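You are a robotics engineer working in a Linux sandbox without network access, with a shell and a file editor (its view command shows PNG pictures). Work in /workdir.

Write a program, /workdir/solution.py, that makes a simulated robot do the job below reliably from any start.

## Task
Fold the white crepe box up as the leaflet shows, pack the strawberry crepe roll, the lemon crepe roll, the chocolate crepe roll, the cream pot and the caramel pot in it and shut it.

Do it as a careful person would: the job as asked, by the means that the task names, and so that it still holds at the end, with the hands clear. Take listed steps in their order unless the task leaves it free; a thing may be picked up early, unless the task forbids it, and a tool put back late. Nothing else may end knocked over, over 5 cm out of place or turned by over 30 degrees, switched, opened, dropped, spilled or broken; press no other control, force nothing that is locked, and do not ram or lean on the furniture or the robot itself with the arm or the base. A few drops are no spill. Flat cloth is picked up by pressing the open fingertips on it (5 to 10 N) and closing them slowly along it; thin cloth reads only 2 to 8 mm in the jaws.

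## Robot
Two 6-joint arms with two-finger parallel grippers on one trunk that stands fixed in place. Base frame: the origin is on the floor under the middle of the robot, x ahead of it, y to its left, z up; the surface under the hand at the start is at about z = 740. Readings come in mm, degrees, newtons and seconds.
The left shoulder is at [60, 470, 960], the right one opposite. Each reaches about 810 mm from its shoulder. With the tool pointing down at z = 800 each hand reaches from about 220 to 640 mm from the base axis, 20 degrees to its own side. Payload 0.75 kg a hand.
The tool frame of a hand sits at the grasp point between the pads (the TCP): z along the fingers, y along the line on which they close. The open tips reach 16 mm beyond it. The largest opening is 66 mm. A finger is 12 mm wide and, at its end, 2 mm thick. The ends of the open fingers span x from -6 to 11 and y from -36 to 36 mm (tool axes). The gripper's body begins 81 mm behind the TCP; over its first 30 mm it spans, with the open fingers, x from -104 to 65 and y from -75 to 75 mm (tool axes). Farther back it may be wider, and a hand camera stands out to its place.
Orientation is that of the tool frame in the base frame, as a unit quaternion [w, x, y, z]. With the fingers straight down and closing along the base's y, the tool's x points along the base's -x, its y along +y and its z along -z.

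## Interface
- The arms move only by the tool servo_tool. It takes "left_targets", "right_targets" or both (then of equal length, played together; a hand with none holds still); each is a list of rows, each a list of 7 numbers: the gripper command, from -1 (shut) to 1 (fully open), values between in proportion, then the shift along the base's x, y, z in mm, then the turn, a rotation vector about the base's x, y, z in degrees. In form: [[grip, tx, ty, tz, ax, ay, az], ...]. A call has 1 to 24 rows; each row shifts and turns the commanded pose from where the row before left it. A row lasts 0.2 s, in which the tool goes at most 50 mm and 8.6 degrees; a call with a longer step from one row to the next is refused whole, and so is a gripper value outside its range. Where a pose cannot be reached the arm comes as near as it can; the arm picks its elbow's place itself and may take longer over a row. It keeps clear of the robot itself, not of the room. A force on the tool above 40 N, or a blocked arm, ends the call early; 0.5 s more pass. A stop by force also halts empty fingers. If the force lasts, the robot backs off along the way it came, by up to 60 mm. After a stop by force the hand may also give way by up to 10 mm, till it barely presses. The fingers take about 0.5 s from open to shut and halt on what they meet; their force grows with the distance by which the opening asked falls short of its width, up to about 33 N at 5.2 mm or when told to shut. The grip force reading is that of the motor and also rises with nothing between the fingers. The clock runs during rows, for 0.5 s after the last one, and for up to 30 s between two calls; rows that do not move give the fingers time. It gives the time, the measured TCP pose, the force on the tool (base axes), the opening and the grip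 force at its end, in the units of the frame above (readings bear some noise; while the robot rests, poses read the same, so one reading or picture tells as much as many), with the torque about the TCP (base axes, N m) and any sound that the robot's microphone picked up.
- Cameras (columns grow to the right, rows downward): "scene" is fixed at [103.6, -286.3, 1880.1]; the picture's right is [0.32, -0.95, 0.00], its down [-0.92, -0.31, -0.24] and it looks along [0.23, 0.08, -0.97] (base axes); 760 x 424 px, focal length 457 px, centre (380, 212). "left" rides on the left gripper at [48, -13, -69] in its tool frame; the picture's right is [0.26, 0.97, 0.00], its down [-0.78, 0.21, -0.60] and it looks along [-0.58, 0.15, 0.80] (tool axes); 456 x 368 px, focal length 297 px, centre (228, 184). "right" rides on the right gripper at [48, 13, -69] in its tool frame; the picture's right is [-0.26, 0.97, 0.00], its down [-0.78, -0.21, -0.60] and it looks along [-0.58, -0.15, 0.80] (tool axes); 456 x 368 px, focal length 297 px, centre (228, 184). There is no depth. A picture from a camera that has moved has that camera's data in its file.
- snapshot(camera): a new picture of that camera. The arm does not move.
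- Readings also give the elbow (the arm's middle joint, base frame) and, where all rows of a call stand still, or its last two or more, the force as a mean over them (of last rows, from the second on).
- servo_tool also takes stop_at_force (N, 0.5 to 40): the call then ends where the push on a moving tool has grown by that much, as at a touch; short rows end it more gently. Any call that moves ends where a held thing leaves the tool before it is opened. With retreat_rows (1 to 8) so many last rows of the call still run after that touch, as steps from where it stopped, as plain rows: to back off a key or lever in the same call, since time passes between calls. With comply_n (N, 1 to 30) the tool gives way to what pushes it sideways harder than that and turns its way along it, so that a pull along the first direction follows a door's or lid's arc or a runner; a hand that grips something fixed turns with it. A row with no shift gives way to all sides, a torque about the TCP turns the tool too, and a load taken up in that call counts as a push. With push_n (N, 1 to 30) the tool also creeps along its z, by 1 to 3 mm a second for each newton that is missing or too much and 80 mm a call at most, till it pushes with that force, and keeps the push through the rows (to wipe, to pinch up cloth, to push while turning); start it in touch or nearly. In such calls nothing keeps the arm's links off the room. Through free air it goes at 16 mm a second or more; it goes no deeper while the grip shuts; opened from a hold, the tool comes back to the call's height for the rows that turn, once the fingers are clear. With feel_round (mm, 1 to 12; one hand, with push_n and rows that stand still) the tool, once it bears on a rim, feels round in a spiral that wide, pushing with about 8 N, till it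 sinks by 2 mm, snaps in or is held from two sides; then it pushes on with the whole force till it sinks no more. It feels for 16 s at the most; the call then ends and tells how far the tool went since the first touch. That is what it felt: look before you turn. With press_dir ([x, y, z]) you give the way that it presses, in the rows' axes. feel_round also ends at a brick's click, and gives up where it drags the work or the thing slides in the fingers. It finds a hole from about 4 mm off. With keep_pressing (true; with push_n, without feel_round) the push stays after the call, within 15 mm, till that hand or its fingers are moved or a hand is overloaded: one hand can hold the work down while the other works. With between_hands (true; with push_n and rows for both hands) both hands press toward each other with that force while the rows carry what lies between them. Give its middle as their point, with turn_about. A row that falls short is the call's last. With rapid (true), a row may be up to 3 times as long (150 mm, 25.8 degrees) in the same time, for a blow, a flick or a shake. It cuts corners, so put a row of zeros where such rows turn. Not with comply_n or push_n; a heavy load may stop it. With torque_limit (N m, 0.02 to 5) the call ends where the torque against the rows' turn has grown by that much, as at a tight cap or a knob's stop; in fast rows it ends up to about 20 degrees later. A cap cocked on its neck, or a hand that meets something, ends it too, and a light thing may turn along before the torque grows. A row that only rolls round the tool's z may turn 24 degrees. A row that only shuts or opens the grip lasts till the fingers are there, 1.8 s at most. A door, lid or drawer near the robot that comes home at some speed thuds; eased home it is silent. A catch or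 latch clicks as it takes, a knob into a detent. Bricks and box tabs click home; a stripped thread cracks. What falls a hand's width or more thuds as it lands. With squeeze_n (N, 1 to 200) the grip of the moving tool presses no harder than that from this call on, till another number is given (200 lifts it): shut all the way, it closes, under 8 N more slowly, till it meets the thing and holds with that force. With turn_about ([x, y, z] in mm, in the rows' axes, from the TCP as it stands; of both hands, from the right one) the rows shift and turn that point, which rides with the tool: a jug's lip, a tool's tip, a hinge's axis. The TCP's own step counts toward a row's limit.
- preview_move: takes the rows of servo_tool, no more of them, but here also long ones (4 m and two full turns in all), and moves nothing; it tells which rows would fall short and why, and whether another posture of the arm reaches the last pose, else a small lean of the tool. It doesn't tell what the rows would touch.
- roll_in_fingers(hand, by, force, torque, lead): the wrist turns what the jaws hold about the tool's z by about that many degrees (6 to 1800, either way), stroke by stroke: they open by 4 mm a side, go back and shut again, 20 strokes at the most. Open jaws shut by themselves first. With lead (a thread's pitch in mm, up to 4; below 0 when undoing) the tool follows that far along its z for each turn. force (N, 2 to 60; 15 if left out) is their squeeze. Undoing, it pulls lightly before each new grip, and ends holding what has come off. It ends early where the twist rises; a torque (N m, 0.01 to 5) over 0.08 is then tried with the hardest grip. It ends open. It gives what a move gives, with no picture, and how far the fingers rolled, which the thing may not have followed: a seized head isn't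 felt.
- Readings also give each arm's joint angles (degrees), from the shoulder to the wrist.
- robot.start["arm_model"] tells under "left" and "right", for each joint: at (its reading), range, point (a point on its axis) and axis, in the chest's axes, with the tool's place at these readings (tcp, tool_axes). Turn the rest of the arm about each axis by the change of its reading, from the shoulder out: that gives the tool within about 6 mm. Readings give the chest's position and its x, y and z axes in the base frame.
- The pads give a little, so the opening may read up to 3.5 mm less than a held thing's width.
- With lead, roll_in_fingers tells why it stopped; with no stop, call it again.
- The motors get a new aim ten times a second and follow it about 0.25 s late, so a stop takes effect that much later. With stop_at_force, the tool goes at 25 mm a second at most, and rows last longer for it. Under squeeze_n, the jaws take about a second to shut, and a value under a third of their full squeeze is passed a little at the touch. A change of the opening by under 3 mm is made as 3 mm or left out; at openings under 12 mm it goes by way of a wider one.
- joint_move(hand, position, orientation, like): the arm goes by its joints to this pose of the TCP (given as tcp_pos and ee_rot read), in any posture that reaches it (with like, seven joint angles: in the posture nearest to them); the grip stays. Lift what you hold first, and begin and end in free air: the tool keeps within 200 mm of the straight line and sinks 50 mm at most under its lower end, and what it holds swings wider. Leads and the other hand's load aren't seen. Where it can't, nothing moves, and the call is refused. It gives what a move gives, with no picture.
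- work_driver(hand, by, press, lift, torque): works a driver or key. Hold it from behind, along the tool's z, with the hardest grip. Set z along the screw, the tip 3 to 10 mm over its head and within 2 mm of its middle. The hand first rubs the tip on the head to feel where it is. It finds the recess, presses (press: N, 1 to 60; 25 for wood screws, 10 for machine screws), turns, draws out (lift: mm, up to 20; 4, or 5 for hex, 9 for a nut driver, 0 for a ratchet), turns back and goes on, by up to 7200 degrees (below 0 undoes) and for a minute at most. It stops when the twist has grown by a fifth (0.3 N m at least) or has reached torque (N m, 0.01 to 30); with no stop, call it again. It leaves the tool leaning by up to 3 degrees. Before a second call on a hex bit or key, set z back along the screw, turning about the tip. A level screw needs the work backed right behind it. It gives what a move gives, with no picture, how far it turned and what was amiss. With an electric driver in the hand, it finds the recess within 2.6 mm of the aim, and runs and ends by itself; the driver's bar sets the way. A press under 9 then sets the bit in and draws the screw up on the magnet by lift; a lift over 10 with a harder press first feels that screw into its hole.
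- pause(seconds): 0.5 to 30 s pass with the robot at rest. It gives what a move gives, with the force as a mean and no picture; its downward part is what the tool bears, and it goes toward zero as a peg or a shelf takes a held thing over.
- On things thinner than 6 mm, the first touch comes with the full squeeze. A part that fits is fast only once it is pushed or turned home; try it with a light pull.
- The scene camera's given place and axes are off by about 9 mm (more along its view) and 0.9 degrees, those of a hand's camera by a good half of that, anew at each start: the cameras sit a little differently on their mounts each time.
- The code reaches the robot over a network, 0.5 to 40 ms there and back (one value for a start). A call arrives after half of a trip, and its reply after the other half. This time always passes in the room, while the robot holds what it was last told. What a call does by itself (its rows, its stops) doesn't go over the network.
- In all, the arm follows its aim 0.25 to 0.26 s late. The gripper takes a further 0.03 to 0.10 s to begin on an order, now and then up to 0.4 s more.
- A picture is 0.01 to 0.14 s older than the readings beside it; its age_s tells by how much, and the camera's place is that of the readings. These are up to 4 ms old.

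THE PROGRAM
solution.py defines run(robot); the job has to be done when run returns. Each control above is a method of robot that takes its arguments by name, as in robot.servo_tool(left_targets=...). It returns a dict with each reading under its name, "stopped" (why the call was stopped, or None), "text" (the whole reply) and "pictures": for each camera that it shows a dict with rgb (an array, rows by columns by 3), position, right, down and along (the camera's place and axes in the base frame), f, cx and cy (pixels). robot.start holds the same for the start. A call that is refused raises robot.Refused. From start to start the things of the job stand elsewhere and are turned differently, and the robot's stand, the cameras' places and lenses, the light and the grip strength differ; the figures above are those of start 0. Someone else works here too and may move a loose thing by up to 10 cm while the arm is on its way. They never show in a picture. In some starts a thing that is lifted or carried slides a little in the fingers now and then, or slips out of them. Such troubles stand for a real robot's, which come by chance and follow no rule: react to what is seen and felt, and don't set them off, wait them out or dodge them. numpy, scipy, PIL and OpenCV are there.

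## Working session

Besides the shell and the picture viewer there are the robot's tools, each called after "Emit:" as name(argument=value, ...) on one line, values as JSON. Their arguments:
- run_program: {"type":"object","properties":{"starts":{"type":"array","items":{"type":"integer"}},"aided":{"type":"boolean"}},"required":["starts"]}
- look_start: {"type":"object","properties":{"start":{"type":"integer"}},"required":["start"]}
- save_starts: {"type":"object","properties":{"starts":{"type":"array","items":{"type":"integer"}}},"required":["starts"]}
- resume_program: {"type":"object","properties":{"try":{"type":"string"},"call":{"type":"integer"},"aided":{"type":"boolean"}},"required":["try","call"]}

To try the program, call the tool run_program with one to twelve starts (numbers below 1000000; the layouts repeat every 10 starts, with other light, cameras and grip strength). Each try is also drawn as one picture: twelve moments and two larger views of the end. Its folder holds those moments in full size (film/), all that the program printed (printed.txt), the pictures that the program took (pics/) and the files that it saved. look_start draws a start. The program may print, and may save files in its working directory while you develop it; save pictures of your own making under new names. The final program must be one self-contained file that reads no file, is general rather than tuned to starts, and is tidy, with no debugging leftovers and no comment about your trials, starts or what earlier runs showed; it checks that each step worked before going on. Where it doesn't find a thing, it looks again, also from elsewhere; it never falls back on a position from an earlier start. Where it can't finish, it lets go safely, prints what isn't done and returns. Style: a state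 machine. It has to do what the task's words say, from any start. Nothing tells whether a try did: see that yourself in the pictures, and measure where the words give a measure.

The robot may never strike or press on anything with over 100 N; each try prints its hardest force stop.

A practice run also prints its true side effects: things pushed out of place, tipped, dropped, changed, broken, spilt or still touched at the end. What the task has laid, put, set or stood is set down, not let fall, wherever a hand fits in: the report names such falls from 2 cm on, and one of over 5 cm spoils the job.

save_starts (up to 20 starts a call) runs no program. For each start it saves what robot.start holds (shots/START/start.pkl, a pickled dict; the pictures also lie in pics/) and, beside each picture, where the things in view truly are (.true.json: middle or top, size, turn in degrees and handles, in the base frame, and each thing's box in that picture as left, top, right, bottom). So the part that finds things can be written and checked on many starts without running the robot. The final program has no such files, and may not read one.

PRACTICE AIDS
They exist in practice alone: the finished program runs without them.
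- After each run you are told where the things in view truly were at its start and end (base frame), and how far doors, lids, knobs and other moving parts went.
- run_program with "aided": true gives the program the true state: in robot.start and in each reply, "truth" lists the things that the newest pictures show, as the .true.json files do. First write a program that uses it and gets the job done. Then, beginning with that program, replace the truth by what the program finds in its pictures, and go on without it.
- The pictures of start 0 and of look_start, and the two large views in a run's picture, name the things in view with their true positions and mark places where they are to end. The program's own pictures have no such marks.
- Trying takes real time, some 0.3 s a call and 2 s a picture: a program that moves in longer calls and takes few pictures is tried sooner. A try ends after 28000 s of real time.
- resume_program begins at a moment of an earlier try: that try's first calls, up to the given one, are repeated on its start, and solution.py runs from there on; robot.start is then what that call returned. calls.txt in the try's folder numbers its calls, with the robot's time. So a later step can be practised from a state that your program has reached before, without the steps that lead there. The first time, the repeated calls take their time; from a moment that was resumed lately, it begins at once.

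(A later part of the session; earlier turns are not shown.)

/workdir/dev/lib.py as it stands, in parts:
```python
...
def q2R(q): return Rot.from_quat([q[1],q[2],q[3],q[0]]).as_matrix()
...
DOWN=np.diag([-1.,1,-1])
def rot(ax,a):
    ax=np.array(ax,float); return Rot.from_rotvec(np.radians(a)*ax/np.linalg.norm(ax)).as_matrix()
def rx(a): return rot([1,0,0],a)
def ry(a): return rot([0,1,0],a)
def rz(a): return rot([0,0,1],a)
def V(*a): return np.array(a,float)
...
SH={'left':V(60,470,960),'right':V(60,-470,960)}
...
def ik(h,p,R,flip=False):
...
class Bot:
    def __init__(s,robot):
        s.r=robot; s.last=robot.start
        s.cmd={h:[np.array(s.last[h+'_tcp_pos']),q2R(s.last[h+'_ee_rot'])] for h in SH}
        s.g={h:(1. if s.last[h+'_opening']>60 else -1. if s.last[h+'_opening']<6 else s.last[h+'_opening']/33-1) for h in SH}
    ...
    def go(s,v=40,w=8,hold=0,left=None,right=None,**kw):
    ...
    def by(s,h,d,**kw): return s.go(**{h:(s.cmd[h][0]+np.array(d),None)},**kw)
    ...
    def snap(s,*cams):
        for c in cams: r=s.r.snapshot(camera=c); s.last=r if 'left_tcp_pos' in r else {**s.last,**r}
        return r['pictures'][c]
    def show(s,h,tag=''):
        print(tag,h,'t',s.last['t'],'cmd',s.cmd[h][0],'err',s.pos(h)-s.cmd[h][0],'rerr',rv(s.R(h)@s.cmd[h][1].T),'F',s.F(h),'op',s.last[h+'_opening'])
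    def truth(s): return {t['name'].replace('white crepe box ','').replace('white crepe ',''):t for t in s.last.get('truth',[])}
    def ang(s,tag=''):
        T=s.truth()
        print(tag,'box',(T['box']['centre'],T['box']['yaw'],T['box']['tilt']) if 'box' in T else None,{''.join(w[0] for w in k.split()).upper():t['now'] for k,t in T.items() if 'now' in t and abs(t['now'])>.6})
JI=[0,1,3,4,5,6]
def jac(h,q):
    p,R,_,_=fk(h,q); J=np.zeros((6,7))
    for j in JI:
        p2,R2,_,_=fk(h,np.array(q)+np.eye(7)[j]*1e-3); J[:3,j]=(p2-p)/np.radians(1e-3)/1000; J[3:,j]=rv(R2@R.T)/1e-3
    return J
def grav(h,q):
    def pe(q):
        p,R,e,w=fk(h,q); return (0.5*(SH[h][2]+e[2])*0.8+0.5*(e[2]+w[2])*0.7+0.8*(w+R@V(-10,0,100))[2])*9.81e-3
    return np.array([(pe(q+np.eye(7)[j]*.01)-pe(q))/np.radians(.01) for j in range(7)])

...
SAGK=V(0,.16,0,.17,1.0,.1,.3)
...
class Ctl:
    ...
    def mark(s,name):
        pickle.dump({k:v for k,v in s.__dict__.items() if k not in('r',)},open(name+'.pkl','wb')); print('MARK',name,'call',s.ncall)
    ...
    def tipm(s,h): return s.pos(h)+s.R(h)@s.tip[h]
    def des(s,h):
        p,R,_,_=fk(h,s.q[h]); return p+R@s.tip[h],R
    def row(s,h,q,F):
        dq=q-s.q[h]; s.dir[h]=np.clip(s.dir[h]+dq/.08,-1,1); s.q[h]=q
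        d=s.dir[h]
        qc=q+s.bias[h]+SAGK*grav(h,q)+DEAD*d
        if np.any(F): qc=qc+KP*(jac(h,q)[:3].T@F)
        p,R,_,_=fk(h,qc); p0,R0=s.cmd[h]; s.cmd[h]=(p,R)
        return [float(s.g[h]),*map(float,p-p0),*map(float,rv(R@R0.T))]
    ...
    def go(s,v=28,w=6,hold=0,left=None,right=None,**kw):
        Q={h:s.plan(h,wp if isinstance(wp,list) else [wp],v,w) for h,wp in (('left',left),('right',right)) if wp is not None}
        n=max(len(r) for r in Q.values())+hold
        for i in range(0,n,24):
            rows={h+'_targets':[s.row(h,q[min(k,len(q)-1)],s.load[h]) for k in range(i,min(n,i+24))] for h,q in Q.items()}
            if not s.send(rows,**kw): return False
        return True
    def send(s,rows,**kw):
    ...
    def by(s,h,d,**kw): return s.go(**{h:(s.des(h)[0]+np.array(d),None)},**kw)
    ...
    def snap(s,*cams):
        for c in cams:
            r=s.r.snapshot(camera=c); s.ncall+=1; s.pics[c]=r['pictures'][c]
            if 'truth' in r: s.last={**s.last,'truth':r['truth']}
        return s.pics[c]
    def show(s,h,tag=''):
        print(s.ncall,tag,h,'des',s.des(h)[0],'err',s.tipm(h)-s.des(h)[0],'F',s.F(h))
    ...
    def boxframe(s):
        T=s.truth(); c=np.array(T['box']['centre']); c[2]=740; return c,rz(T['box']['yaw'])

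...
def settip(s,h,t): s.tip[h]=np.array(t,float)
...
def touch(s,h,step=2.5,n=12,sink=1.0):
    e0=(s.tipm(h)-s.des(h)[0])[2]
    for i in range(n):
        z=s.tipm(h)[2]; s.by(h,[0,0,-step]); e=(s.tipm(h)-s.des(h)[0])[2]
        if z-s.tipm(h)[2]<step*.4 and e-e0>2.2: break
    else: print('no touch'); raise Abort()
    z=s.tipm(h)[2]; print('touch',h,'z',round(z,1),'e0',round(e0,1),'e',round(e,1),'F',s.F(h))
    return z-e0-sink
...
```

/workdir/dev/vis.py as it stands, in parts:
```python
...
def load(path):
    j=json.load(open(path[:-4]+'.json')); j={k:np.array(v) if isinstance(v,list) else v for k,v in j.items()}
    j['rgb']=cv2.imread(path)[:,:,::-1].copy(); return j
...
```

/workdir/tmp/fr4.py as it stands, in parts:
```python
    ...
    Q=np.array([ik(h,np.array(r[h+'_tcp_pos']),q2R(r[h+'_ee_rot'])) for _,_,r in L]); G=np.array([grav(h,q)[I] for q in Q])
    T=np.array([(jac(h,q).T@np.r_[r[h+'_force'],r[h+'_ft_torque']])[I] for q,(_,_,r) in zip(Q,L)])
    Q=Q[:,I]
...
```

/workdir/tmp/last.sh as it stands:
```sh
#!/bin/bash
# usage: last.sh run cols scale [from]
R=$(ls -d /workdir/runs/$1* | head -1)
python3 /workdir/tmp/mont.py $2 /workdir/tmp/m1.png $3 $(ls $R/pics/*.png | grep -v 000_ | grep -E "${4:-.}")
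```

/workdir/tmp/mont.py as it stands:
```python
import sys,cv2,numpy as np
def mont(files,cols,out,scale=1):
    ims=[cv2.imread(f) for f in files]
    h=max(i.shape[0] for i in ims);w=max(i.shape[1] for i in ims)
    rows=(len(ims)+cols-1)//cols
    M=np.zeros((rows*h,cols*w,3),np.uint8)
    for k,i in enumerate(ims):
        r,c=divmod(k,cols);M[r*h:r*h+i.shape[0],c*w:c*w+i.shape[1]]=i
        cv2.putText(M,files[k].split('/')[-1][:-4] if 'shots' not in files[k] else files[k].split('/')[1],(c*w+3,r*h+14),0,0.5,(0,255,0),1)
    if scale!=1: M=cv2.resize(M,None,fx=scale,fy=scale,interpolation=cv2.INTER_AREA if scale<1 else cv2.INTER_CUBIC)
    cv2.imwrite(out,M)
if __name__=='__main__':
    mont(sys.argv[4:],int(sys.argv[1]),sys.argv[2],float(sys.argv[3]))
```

Emit:
run_program(starts=[1], aided=true)

```text
start 1: the program ran to its end; ended at 116 s after 49 calls; force stops 0; side effects: takeaway is still touched; picture: runs/011_start1/film.png
truly, at the start (base frame, mm): white crepe box middle [487.0, -20.0, 741.0], turned -178.0 degrees; strawberry crepe roll middle [384.0, 328.0, 750.0], turned -49.0 degrees; white crepe box inside top [487.0, -22.0, 743.0], turned -178.0 degrees; lemon crepe roll middle [609.0, 349.0, 750.0], turned -95.0 degrees; chocolate crepe roll middle [735.0, -402.0, 750.0], turned 110.0 degrees; cream pot middle [339.0, -415.0, 750.0], turned -160.0 degrees; caramel pot middle [585.0, -493.0, 750.0], turned 176.0 degrees; white crepe box right lid wing middle [378.0, -289.0, 741.0], turned to 0.0 degrees (shut 90.0, open 0.0); white crepe box lid middle [496.0, -281.0, 741.0], turned to 0.0 degrees (shut 90.0, open 0.0); white crepe box right front ear middle [354.0, 108.0, 741.0], turned to -0.0 degrees (shut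 90.0, open 0.0); white crepe box right back ear middle [363.0, -157.0, 741.0], turned to 0.0 degrees (shut 90.0, open 0.0); white crepe box lid flap middle [500.0, -405.0, 741.0], turned to 0.0 degrees (shut 90.0, open 0.0); white crepe box back wall middle [491.0, -153.0, 741.0], turned to -0.0 degrees (shut 90.0, open 0.0); white crepe box right side middle [358.0, -25.0, 741.0], turned to 0.0 degrees (shut 90.0, open 0.0); white crepe box left lid wing middle [614.0, -281.0, 741.0], turned to 0.0 degrees (shut 90.0, open 0.0); white crepe box front wall middle [482.0, 113.0, 741.0], turned to -0.0 degrees (shut 90.0, open 0.0)
truly, at the end (base frame, mm): white crepe box middle [488.0, -20.0, 741.0], turned -178.0 degrees; strawberry crepe roll middle [384.0, 328.0, 750.0], turned -49.0 degrees; white crepe box inside top [488.0, -22.0, 743.0], turned -178.0 degrees; lemon crepe roll middle [609.0, 349.0, 750.0], turned -95.0 degrees; chocolate crepe roll middle [735.0, -402.0, 750.0], turned 110.0 degrees; cream pot middle [339.0, -415.0, 750.0], turned -160.0 degrees; caramel pot middle [585.0, -493.0, 750.0], turned 176.0 degrees; white crepe box left side middle [616.0, -16.0, 742.0], turned to 0.0 degrees (shut 90.0, open 0.0); white crepe box right side middle [360.0, -24.0, 742.0], turned to 0.6 degrees (shut 90.0, open 0.0); white crepe box back wall middle [492.0, -153.0, 741.0], turned to 0.0 degrees (shut 90.0, open 0.0); white crepe box left back ear middle [620.0, -148.0, 742.0], turned to 0.0 degrees (shut 90.0, open 0.0); white crepe box front wall middle [483.0, 113.0, 742.0], turned to -0.0 degrees (shut 90.0, open 0.0); white crepe box wall top middle [482.0, 143.0, 742.0], turned to -0.0 degrees (shut 90.0, open 0.0); white crepe box inner wall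 middle [481.0, 172.0, 742.0], turned to -0.0 degrees (shut 90.0, open 0.0); white crepe box left front ear middle [611.0, 117.0, 742.0], turned to -0.0 degrees (shut 90.0, open 0.0); white crepe box right back ear middle [364.0, -157.0, 742.0], turned to 0.0 degrees (shut 90.0, open 0.0)
truly, parts that move: white crepe box right lid wing turns from 90 (shut) to 0 (open) degrees: 0 at the start, 0 to 0 on the way, 0 at the end; white crepe box lid turns from 90 (shut) to 0 (open) degrees: 0 at the start, 0 to 0 on the way, 0 at the end; white crepe box right front ear turns from 90 (shut) to 0 (open) degrees: -0 at the start, -0 to -0 on the way, 0 at the end; white crepe box right back ear turns from 90 (shut) to 0 (open) degrees: 0 at the start, 0 to 0 on the way, 0 at the end; white crepe box lid flap turns from 90 (shut) to 0 (open) degrees: 0 at the start, 0 to 0 on the way, 0 at the end; white crepe box back wall turns from 90 (shut) to 0 (open) degrees: -0 at the start, -0 to -0 on the way, 0 at the end; white crepe box right side turns from 90 (shut) to 0 (open) degrees: 0 at the start, 0 to 5.3 on the way, 0.6 at the end; white crepe box left lid wing turns from 90 (shut) to 0 (open) degrees: 0 at the start, 0 to 0 on the way, 0 at the end
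```

```bash
cd /workdir; cat runs/011*/log.txt; tmp/last.sh 011 3 0.8
```

```text
touch right z 745.7 e0 2.6 e 5.7 F [-4.8 -2.3  8.7]
7  right des [558.7 -67.5 740. ] err [2.  2.4 5.2] F [-3.1 -1.2 13.2]
touch left z 746.0 e0 0.6 e 3.5 F [-5.4  9.4 11. ]
12  left des [339.7  14.9 744.4] err [-11.4  -1.8   1.1] F [-11.1  15.2  10.1]
 box ([487.0, -20.0, 741.0], -178.0, 0) {}
MARK a call 13
14  left des [340.3  14.9 749.8] err [-11.6  -1.9  -3.3] F [-2.  -1.3 -5.3]
 box ([487.0, -20.0, 741.0], -178.0, 0) {'RS': 0.8}
15  left des [340.8  14.9 753.6] err [-12.   -1.9  -5.6] F [-2.7 -0.9 -8.5]
 box ([487.0, -20.0, 741.0], -178.0, 0) {'RS': 2.6}
16  left des [341.6  14.9 757.4] err [-12.8  -2.1  -6.1] F [-1.7 -2.3 -9.3]
 box ([487.0, -20.0, 741.0], -178.0, 0) {'RS': 5.3}
17  left des [342.7  15.  761. ] err [-0.7  1.6 -0.8] F [-0.9  0.  -6.8]
 box ([488.0, -20.0, 741.0], -178.0, 0) {}
18  left des [344.2  15.  764.6] err [-1.3  0.9 -0.7] F [ 0.   0.3 -5.4]
 box ([488.0, -20.0, 741.0], -178.0, 0) {}
19  left des [346.   15.1 768. ] err [-0.6  0.5 -1.3] F [ 0.1 -0.1 -5.9]
 box ([488.0, -20.0, 741.0], -178.0, 0) {}
21  left des [357.2  15.5 772.9] err [-1.4 -0.8  2.1] F [-2.4  2.  -3.6]
in box ([488.0, -20.0, 741.0], -178.0, 0) {}
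out box ([488.0, -20.0, 741.0], -178.0, 0) {}
later box ([488.0, -20.0, 741.0], -178.0, 0) {}
24  left des [371.1  16.  781.7] err [-1.8  0.5  0. ] F [-6.5  7.2  1.7]
in box ([488.0, -20.0, 741.0], -178.0, 0) {}
out box ([488.0, -20.0, 741.0], -178.0, 0) {}
later box ([488.0, -20.0, 741.0], -178.0, 0) {}
27  left des [384.1  16.4 784. ] err [-1.6  0.6  1.2] F [-6.8  7.9  2.5]
in box ([488.0, -20.0, 741.0], -178.0, 0) {}
out box ([488.0, -20.0, 741.0], -178.0, 0) {}
later box ([488.0, -20.0, 741.0], -178.0, 0) {}
30  left des [397.1  16.9 781.7] err [-0.8 -0.4  1.4] F [-7.8  7.7  1.8]
in box ([488.0, -20.0, 741.0], -178.0, 0) {}
out box ([488.0, -20.0, 741.0], -178.0, 0) {}
later box ([488.0, -20.0, 741.0], -178.0, 0) {}
33  left des [408.5  17.3 775.1] err [-0.9 -0.2  1.6] F [-6.6  7.2  2.6]
in box ([488.0, -20.0, 741.0], -178.0, 0) {}
out box ([488.0, -20.0, 741.0], -178.0, 0) {}
later box ([488.0, -20.0, 741.0], -178.0, 0) {}
36  left des [417.   17.6 765. ] err [-1.5 -1.5  2.2] F [-8.   7.4  4. ]
in box ([488.0, -20.0, 741.0], -178.0, 0) {}
out box ([488.0, -20.0, 741.0], -178.0, 0) {}
later box ([488.0, -20.0, 741.0], -178.0, 0) {}
39  left des [420.7  17.7 755.8] err [-0.5 -0.9  2.2] F [-7.6  7.3  3.2]
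in box ([488.0, -20.0, 741.0], -178.0, 0) {}
out box ([488.0, -20.0, 741.0], -178.0, 0) {}
later box ([488.0, -20.0, 741.0], -178.0, 0) {}
MARK b call 43
wait box ([488.0, -20.0, 741.0], -178.0, 0) {}
wait box ([488.0, -20.0, 741.0], -178.0, 0) {}
wait box ([488.0, -20.0, 741.0], -178.0, 0) {}
```

View /workdir/tmp/m1.png

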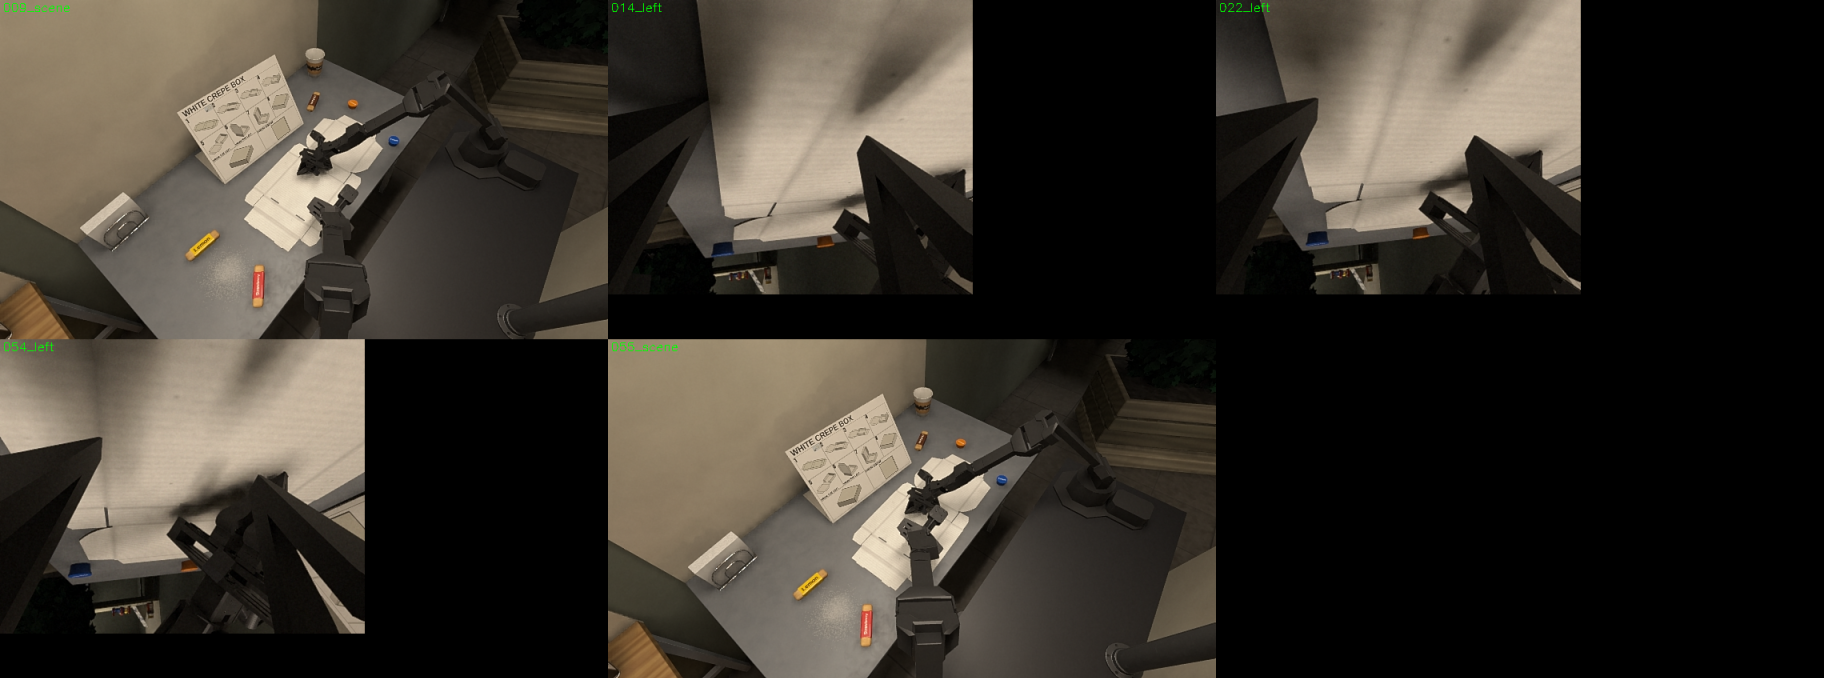

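```bash
cd /workdir; cat >> dev/lib.py <<'E'
def trace(run):
    import glob; f=open(glob.glob(f'/workdir/runs/{run}*/trace.pkl')[0],'rb'); out=[]
    while True:
        try: out.append(pickle.load(f))
        except EOFError: return out
E
cat > tmp/kp.py <<'E'
import sys; sys.path.insert(0,'dev')
from lib import *
import cv2
img=np.full((600,1500,3),255,np.uint8)
cols=[(255,0,0),(0,160,0),(0,0,255),(0,0,0)]
for run,col in zip(('008','009','010','011'),cols):
  for n,cmd,q,d,r in trace(run):
    if r['stopped']: continue
    for h in SH:
      qm=ik(h,np.array(r[h+'_tcp_pos']),q2R(r[h+'_ee_rot'])); qc=ik(h,*cmd[h])
      T=jac(h,qm).T@np.r_[r[h+'_force'],r[h+'_ft_torque']]; E=qm-qc+SAGK*grav(h,qm)
      for k,j in enumerate(JI):
        ts=(6,20,10,1.5,3,0.5)[k]
        cv2.circle(img,(int(k%3*500+250+T[j]/ts*240),int(k//3*300+150-E[j]*40)),2,col,-1 if h=='left' else 1)
for k in range(6):
    x,y=k%3*500+250,k//3*300+150
    cv2.line(img,(x-240,y),(x+240,y),(180,180,180));cv2.line(img,(x,y-140),(x,y+140),(180,180,180))
    for e in (-3,-2,-1,1,2,3): cv2.line(img,(x-5,y-40*e),(x+5,y-40*e),(100,100,100))
    cv2.putText(img,f'j{JI[k]} +-{(6,20,10,1.5,3,0.5)[k]}Nm',(x-230,y-120),0,.5,(0,0,0))
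cv2.imwrite('tmp/m1.png',img)
E
python3 tmp/kp.py
```

```text
(no output)
```

View /workdir/tmp/m1.png

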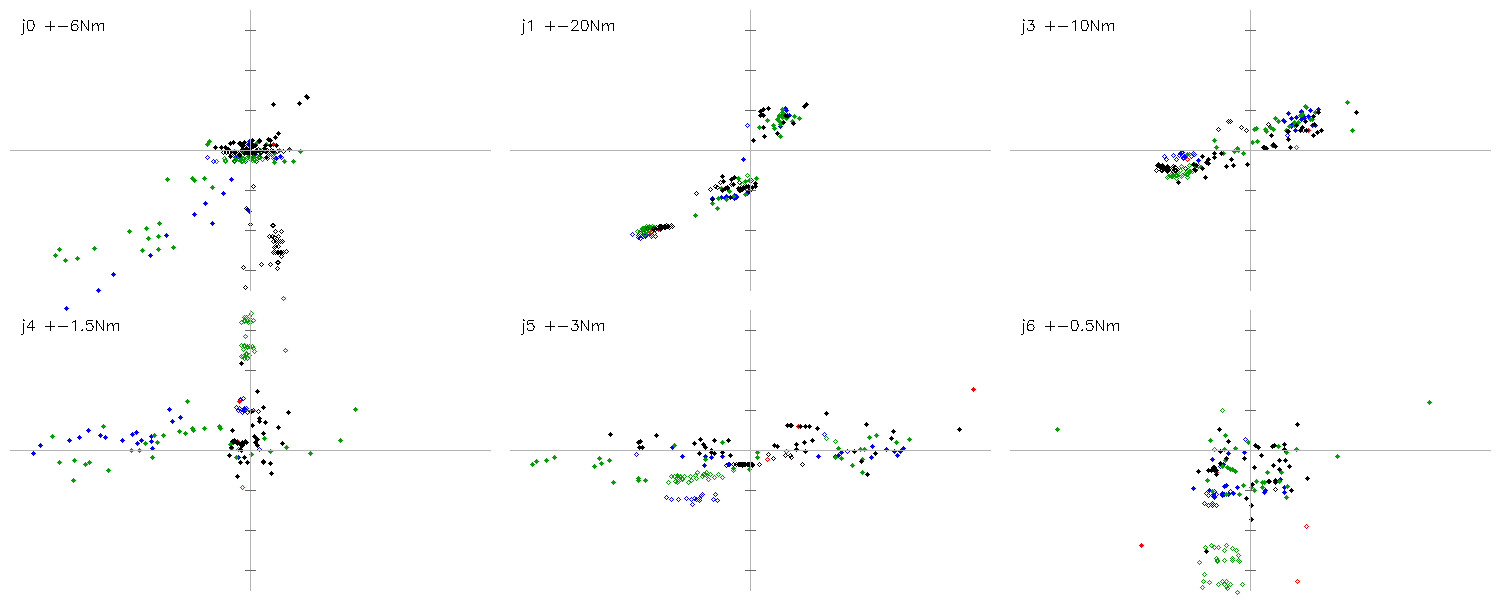

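```bash
cd /workdir; sed -i 's/^KP=.*/KP=V(.8,.21,0,.21,.8,.35,2.)/' dev/lib.py; cat > solution.py <<'E'
import sys; sys.path.insert(0,'/workdir/dev')
from lib import *
@experiment
def run(robot):
    b=Ctl(robot,'/workdir/runs/011_start1/a.pkl'); c,B=b.boxframe(); W=lambda *p:c+B@V(*p)
    b.load['right']=V(0,0,-8)
    Rl=b.des('left')[1]
    e=B.T@(b.tipm('left')-c); print(e); c=c+B@V(e[0]-154.8,0,e[2]-1)
    def arc(a,r): return W(101.6+r*np.cos(np.radians(a)),-40,1+r*np.sin(np.radians(a)))
    rows=[]
    for a in (0,0,4,10,17,25,33,41,50,60):
        q=ik('left',arc(a,52)-Rl@b.tip['left'],Rl)
        rows.append(b.row('left',q,B@V(-6*np.cos(np.radians(a)),0,-6*np.sin(np.radians(a))*.5+(1.5 if a else 0))))
    b.send({'left_targets':rows}); b.show('left'); b.ang('lift'); b.snap('left')
    if b.truth()['right side']['now']<20: return
    b.go(left=[(arc(60,65),Rl)],v=6); b.ang('out')
    b.go(left=[(arc(0,65)+V(0,0,3),Rl),(arc(0,40)+V(0,0,3),Rl)],v=6); b.ang('under')
    prev=10
    for a in (70,90,110,130,150,165):
        b.go(left=[(arc(x,38),Rl) for x in range(prev,a+1,5)],v=6); b.show('left'); b.ang('in')
        prev=max(10,a-80)
        b.go(left=[(arc(x,38),Rl) for x in range(a,prev-1,-10)],v=10); b.ang('out')
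        b.send({'left_targets':[[1,0,0,0,0,0,0]]*15}); b.ang('later')
    b.snap('left','scene'); b.mark('b')
    for i in range(3): robot.pause(seconds=10); b.by('left',[0,0,0]); b.ang('wait')
E
```

```text
(no output)
```

Emit:
resume_program(try="011_start1", call=13, aided=true)

```text
start 1: the program ran to its end; ended at 16 s after 2 calls; force stops 0; side effects: takeaway is still touched; picture: runs/012_start1/film.png
truly, at the start (base frame, mm): white crepe box middle [487.0, -20.0, 741.0], turned -178.0 degrees; strawberry crepe roll middle [384.0, 328.0, 750.0], turned -49.0 degrees; white crepe box inside top [487.0, -22.0, 743.0], turned -178.0 degrees; lemon crepe roll middle [609.0, 349.0, 750.0], turned -95.0 degrees; chocolate crepe roll middle [735.0, -402.0, 750.0], turned 110.0 degrees; cream pot middle [339.0, -415.0, 750.0], turned -160.0 degrees; caramel pot middle [585.0, -493.0, 750.0], turned 176.0 degrees; white crepe box right lid wing middle [378.0, -289.0, 741.0], turned to 0.0 degrees (shut 90.0, open 0.0); white crepe box lid middle [496.0, -281.0, 741.0], turned to 0.0 degrees (shut 90.0, open 0.0); white crepe box right front ear middle [354.0, 108.0, 741.0], turned to -0.0 degrees (shut 90.0, open 0.0); white crepe box right back ear middle [363.0, -157.0, 741.0], turned to 0.0 degrees (shut 90.0, open 0.0); white crepe box lid flap middle [500.0, -405.0, 741.0], turned to 0.0 degrees (shut 90.0, open 0.0); white crepe box back wall middle [491.0, -153.0, 741.0], turned to -0.0 degrees (shut 90.0, open 0.0); white crepe box right side middle [358.0, -25.0, 741.0], turned to 0.0 degrees (shut 90.0, open 0.0); white crepe box left lid wing middle [614.0, -281.0, 741.0], turned to 0.0 degrees (shut 90.0, open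 0.0); white crepe box front wall middle [482.0, 113.0, 741.0], turned to -0.0 degrees (shut 90.0, open 0.0)
truly, at the end (base frame, mm): white crepe box middle [490.0, -19.0, 741.0], turned -180.0 degrees; strawberry crepe roll middle [384.0, 328.0, 750.0], turned -49.0 degrees; white crepe box inside top [491.0, -21.0, 743.0], turned -180.0 degrees; lemon crepe roll middle [609.0, 349.0, 750.0], turned -95.0 degrees; chocolate crepe roll middle [735.0, -402.0, 750.0], turned 110.0 degrees; cream pot middle [339.0, -415.0, 750.0], turned -160.0 degrees; caramel pot middle [585.0, -493.0, 750.0], turned 176.0 degrees; white crepe box left side middle [619.0, -18.0, 742.0], turned to 0.1 degrees (shut 90.0, open 0.0); white crepe box right side middle [362.0, -20.0, 742.0], turned to 0.9 degrees (shut 90.0, open 0.0); white crepe box back wall middle [491.0, -152.0, 741.0], turned to 0.0 degrees (shut 90.0, open 0.0); white crepe box right front ear middle [362.0, 113.0, 742.0], turned to 0.0 degrees (shut 90.0, open 0.0); white crepe box left back ear middle [619.0, -151.0, 742.0], turned to 0.1 degrees (shut 90.0, open 0.0); white crepe box front wall middle [490.0, 114.0, 742.0], turned to 0.1 degrees (shut 90.0, open 0.0); white crepe box wall top middle [489.0, 144.0, 742.0], turned to -0.0 degrees (shut 90.0, open 0.0); white crepe box inner wall middle [489.0, 174.0, 742.0], turned to -0.0 degrees (shut 90.0, open 0.0); white crepe box left front ear middle [618.0, 115.0, 742.0], turned to 0.0 degrees (shut 90.0, open 0.0)
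truly, parts that move: white crepe box right lid wing turns from 90 (shut) to 0 (open) degrees: 0 at the start, 0 to 0 on the way, 0 at the end; white crepe box lid turns from 90 (shut) to 0 (open) degrees: 0 at the start, 0 to 0 on the way, 0 at the end; white crepe box right front ear turns from 90 (shut) to 0 (open) degrees: -0 at the start, -0 to -0 on the way, 0 at the end; white crepe box right back ear turns from 90 (shut) to 0 (open) degrees: 0 at the start, 0 to 0 on the way, 0 at the end; white crepe box lid flap turns from 90 (shut) to 0 (open) degrees: 0 at the start, 0 to 0 on the way, 0 at the end; white crepe box back wall turns from 90 (shut) to 0 (open) degrees: -0 at the start, -0 to -0 on the way, 0 at the end; white crepe box right side turns from 90 (shut) to 0 (open) degrees: 0 at the start, 0 to 0.9 on the way, 0.9 at the end; white crepe box left lid wing turns from 90 (shut) to 0 (open) degrees: 0 at the start, 0 to 0 on the way, 0 at the end
```

```bash
cd /workdir; cat runs/012*/log.txt; tmp/last.sh 012 3 0.8
```

```text
[157.5 -38.6   5.5]
14  left des [355.4  15.4 790.6] err [ 8.5  6.6 -1.3] F [-0.9  1.4 -5. ]
lift box ([490.0, -19.0, 741.0], -180.0, 0) {'RS': 0.9}
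```

View /workdir/tmp/m1.png

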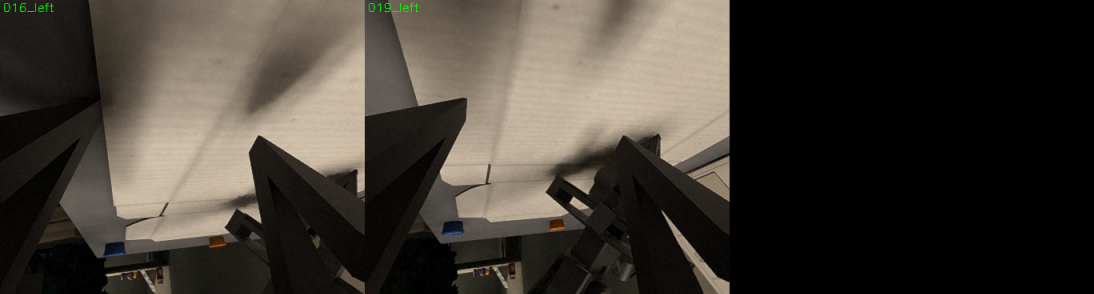

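```bash
cd /workdir; cat > solution.py <<'E'
import sys; sys.path.insert(0,'/workdir/dev')
from lib import *
@experiment
def run(robot):
    b=Ctl(robot); c,B=b.boxframe(); W=lambda *p:c+B@V(*p)
    b.g={'left':1,'right':-1}
    Rr=rot([-1,1,0],-35)@rz(50)@DOWN@rz(90)
    b.settip('left',(0,-34,16))
    Rl=B@rz(180)@ry(-15)@rx(-10)@DOWN@rz(90)
    b.go(right=(W(0,70,60),Rr),left=(W(240,-70,90),Rl))
    b.go(right=(W(0,70,10),Rr),v=10)
    b.touch('right'); b.load['right']=V(0,0,-8); b.by('right',[0,0,0]); b.show('right')
    b.by('right',[-90,0,0],v=8); b.show('right'); b.snap('scene'); b.ang()
    c,B=b.boxframe(); Rl=B@rz(180)@ry(-15)@rx(-10)@DOWN@rz(90)
    b.go(left=[(W(168,-70,30),Rl),(W(165,-70,-10),Rl),(W(150,-70,-10),Rl)],v=8); b.show('left'); b.snap('left'); b.ang(); b.mark('a')
    c[2]+=4
    def arc(a,r): return W(101.6+r*np.cos(np.radians(a)),-70,1.6+r*np.sin(np.radians(a)))
    for a in (-8,-4,0,5,10,15,20,25,30):
        b.go(left=(arc(a,46),Rl),v=3,hold=4); b.show('left'); b.ang()
    b.snap('left')
    prev=30
    for a in (45,70,90,110,130,150,165):
        b.go(left=[(arc(x,40),Rl) for x in range(prev,a+1,5)],v=6,hold=4); b.show('left'); b.ang('in')
        prev=max(10,a-70)
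        b.go(left=[(arc(x,40),Rl) for x in range(a,prev-1,-10)],v=10); b.ang('out')
        b.send({'left_targets':[[1,0,0,0,0,0,0]]*15}); b.ang('later')
    b.snap('left','scene'); b.mark('b')
    for i in range(3): robot.pause(seconds=10); b.by('left',[0,0,0]); b.ang('wait')
E
```

```text
(no output)
```

Emit:
run_program(starts=[1], aided=true)

```text
start 1: the program ran to its end; ended at 12 s after 10 calls; force stops 0; side effects: takeaway is still touched; picture: runs/013_start1/film.png
truly, at the start (base frame, mm): white crepe box middle [487.0, -20.0, 741.0], turned -178.0 degrees; strawberry crepe roll middle [384.0, 328.0, 750.0], turned -49.0 degrees; white crepe box inside top [487.0, -22.0, 743.0], turned -178.0 degrees; lemon crepe roll middle [609.0, 349.0, 750.0], turned -95.0 degrees; chocolate crepe roll middle [735.0, -402.0, 750.0], turned 110.0 degrees; cream pot middle [339.0, -415.0, 750.0], turned -160.0 degrees; caramel pot middle [585.0, -493.0, 750.0], turned 176.0 degrees; white crepe box right lid wing middle [378.0, -289.0, 741.0], turned to 0.0 degrees (shut 90.0, open 0.0); white crepe box lid middle [496.0, -281.0, 741.0], turned to 0.0 degrees (shut 90.0, open 0.0); white crepe box right front ear middle [354.0, 108.0, 741.0], turned to -0.0 degrees (shut 90.0, open 0.0); white crepe box right back ear middle [363.0, -157.0, 741.0], turned to 0.0 degrees (shut 90.0, open 0.0); white crepe box lid flap middle [500.0, -405.0, 741.0], turned to 0.0 degrees (shut 90.0, open 0.0); white crepe box back wall middle [491.0, -153.0, 741.0], turned to -0.0 degrees (shut 90.0, open 0.0); white crepe box right side middle [358.0, -25.0, 741.0], turned to 0.0 degrees (shut 90.0, open 0.0); white crepe box left lid wing middle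 [614.0, -281.0, 741.0], turned to 0.0 degrees (shut 90.0, open 0.0); white crepe box front wall middle [482.0, 113.0, 741.0], turned to -0.0 degrees (shut 90.0, open 0.0)
truly, at the end (base frame, mm): white crepe box middle [438.0, -24.0, 741.0], turned -176.0 degrees; strawberry crepe roll middle [384.0, 328.0, 750.0], turned -49.0 degrees; white crepe box inside top [439.0, -26.0, 743.0], turned -176.0 degrees; lemon crepe roll middle [609.0, 349.0, 750.0], turned -95.0 degrees; chocolate crepe roll middle [735.0, -402.0, 750.0], turned 110.0 degrees; caramel pot middle [585.0, -493.0, 750.0], turned 176.0 degrees; white crepe box back wall middle [449.0, -157.0, 741.0], turned to -0.0 degrees (shut 90.0, open 0.0); white crepe box right front ear middle [301.0, 98.0, 741.0], turned to 0.0 degrees (shut 90.0, open 0.0); white crepe box right side middle [311.0, -34.0, 741.0], turned to 0.1 degrees (shut 90.0, open 0.0); white crepe box right back ear middle [321.0, -166.0, 742.0], turned to 0.1 degrees (shut 90.0, open 0.0); white crepe box left side middle [566.0, -15.0, 742.0], turned to 0.2 degrees (shut 90.0, open 0.0); white crepe box left back ear middle [576.0, -147.0, 742.0], turned to 0.1 degrees (shut 90.0, open 0.0); white crepe box front wall middle [428.0, 109.0, 741.0], turned to 0.0 degrees (shut 90.0, open 0.0); white crepe box lid middle [458.0, -285.0, 741.0], turned to 0.0 degrees (shut 90.0, open 0.0); white crepe box wall top middle [426.0, 138.0, 741.0], turned to -0.0 degrees (shut 90.0, open 0.0); white crepe box inner wall middle [424.0, 168.0, 741.0], turned to -0.0 degrees (shut 90.0, open 0.0)
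truly, parts that move: white crepe box right lid wing turns from 90 (shut) to 0 (open) degrees: 0 at the start, 0 to 0 on the way, 0 at the end; white crepe box lid turns from 90 (shut) to 0 (open) degrees: 0 at the start, 0 to 0 on the way, 0 at the end; white crepe box right front ear turns from 90 (shut) to 0 (open) degrees: -0 at the start, -0 to -0 on the way, 0 at the end; white crepe box right back ear turns from 90 (shut) to 0 (open) degrees: 0 at the start, 0 to 0.1 on the way, 0.1 at the end; white crepe box lid flap turns from 90 (shut) to 0 (open) degrees: 0 at the start, 0 to 0 on the way, 0 at the end; white crepe box back wall turns from 90 (shut) to 0 (open) degrees: -0 at the start, -0 to -0 on the way, -0 at the end; white crepe box right side turns from 90 (shut) to 0 (open) degrees: 0 at the start, 0 to 0.1 on the way, 0.1 at the end; white crepe box left lid wing turns from 90 (shut) to 0 (open) degrees: 0 at the start, 0 to 0 on the way, 0 at the end
ABORTED
```

```bash
cd /workdir; cat runs/013*/log.txt; tmp/last.sh 013 3 0.7
```

```text
touch right z 742.4 e0 1.2 e 4.9 F [-5.7 -4.7  7.7]
8  right des [489.4 -90.  737.5] err [2.7 3.6 4.9] F [-7.  -6.1 17.4]
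!! 9 ["right hand out of reach, approached as far as the arm can: row 8 (row 8: the arm can't take that pose from this posture; short by 6.0 mm and 0.0 degrees)"]
, in run
    try: f(robot)
         ~^^^^^^^
  File "solution.py", line 13, in run
    b.by('right',[-90,0,0],v=8); b.show('right'); b.snap('scene'); b.ang()
    ~~~~^^^^^^^^^^^^^^^^^^^^^^^
  File "/workdir/dev/lib.py", line 166, in by
    def by(s,h,d,**kw): return s.go(**{h:(s.des(h)[0]+np.array(d),None)},**kw)
                               ~~~~^^^^^^^^^^^^^^^^^^^^^^^^^^^^^^^^^^^^^^^^^^^
  File "/workdir/dev/lib.py", line 142, in go
    if not s.send(rows,**kw): return False
           ~~~~~~^^^^^^^^^^^
  File "/workdir/dev/lib.py", line 151, in send
    if 'stop_at_force' not in kw: s.snap('scene'); raise Abort()
                                                   ^^^^^^^^^^^^^
lib.Abort
```

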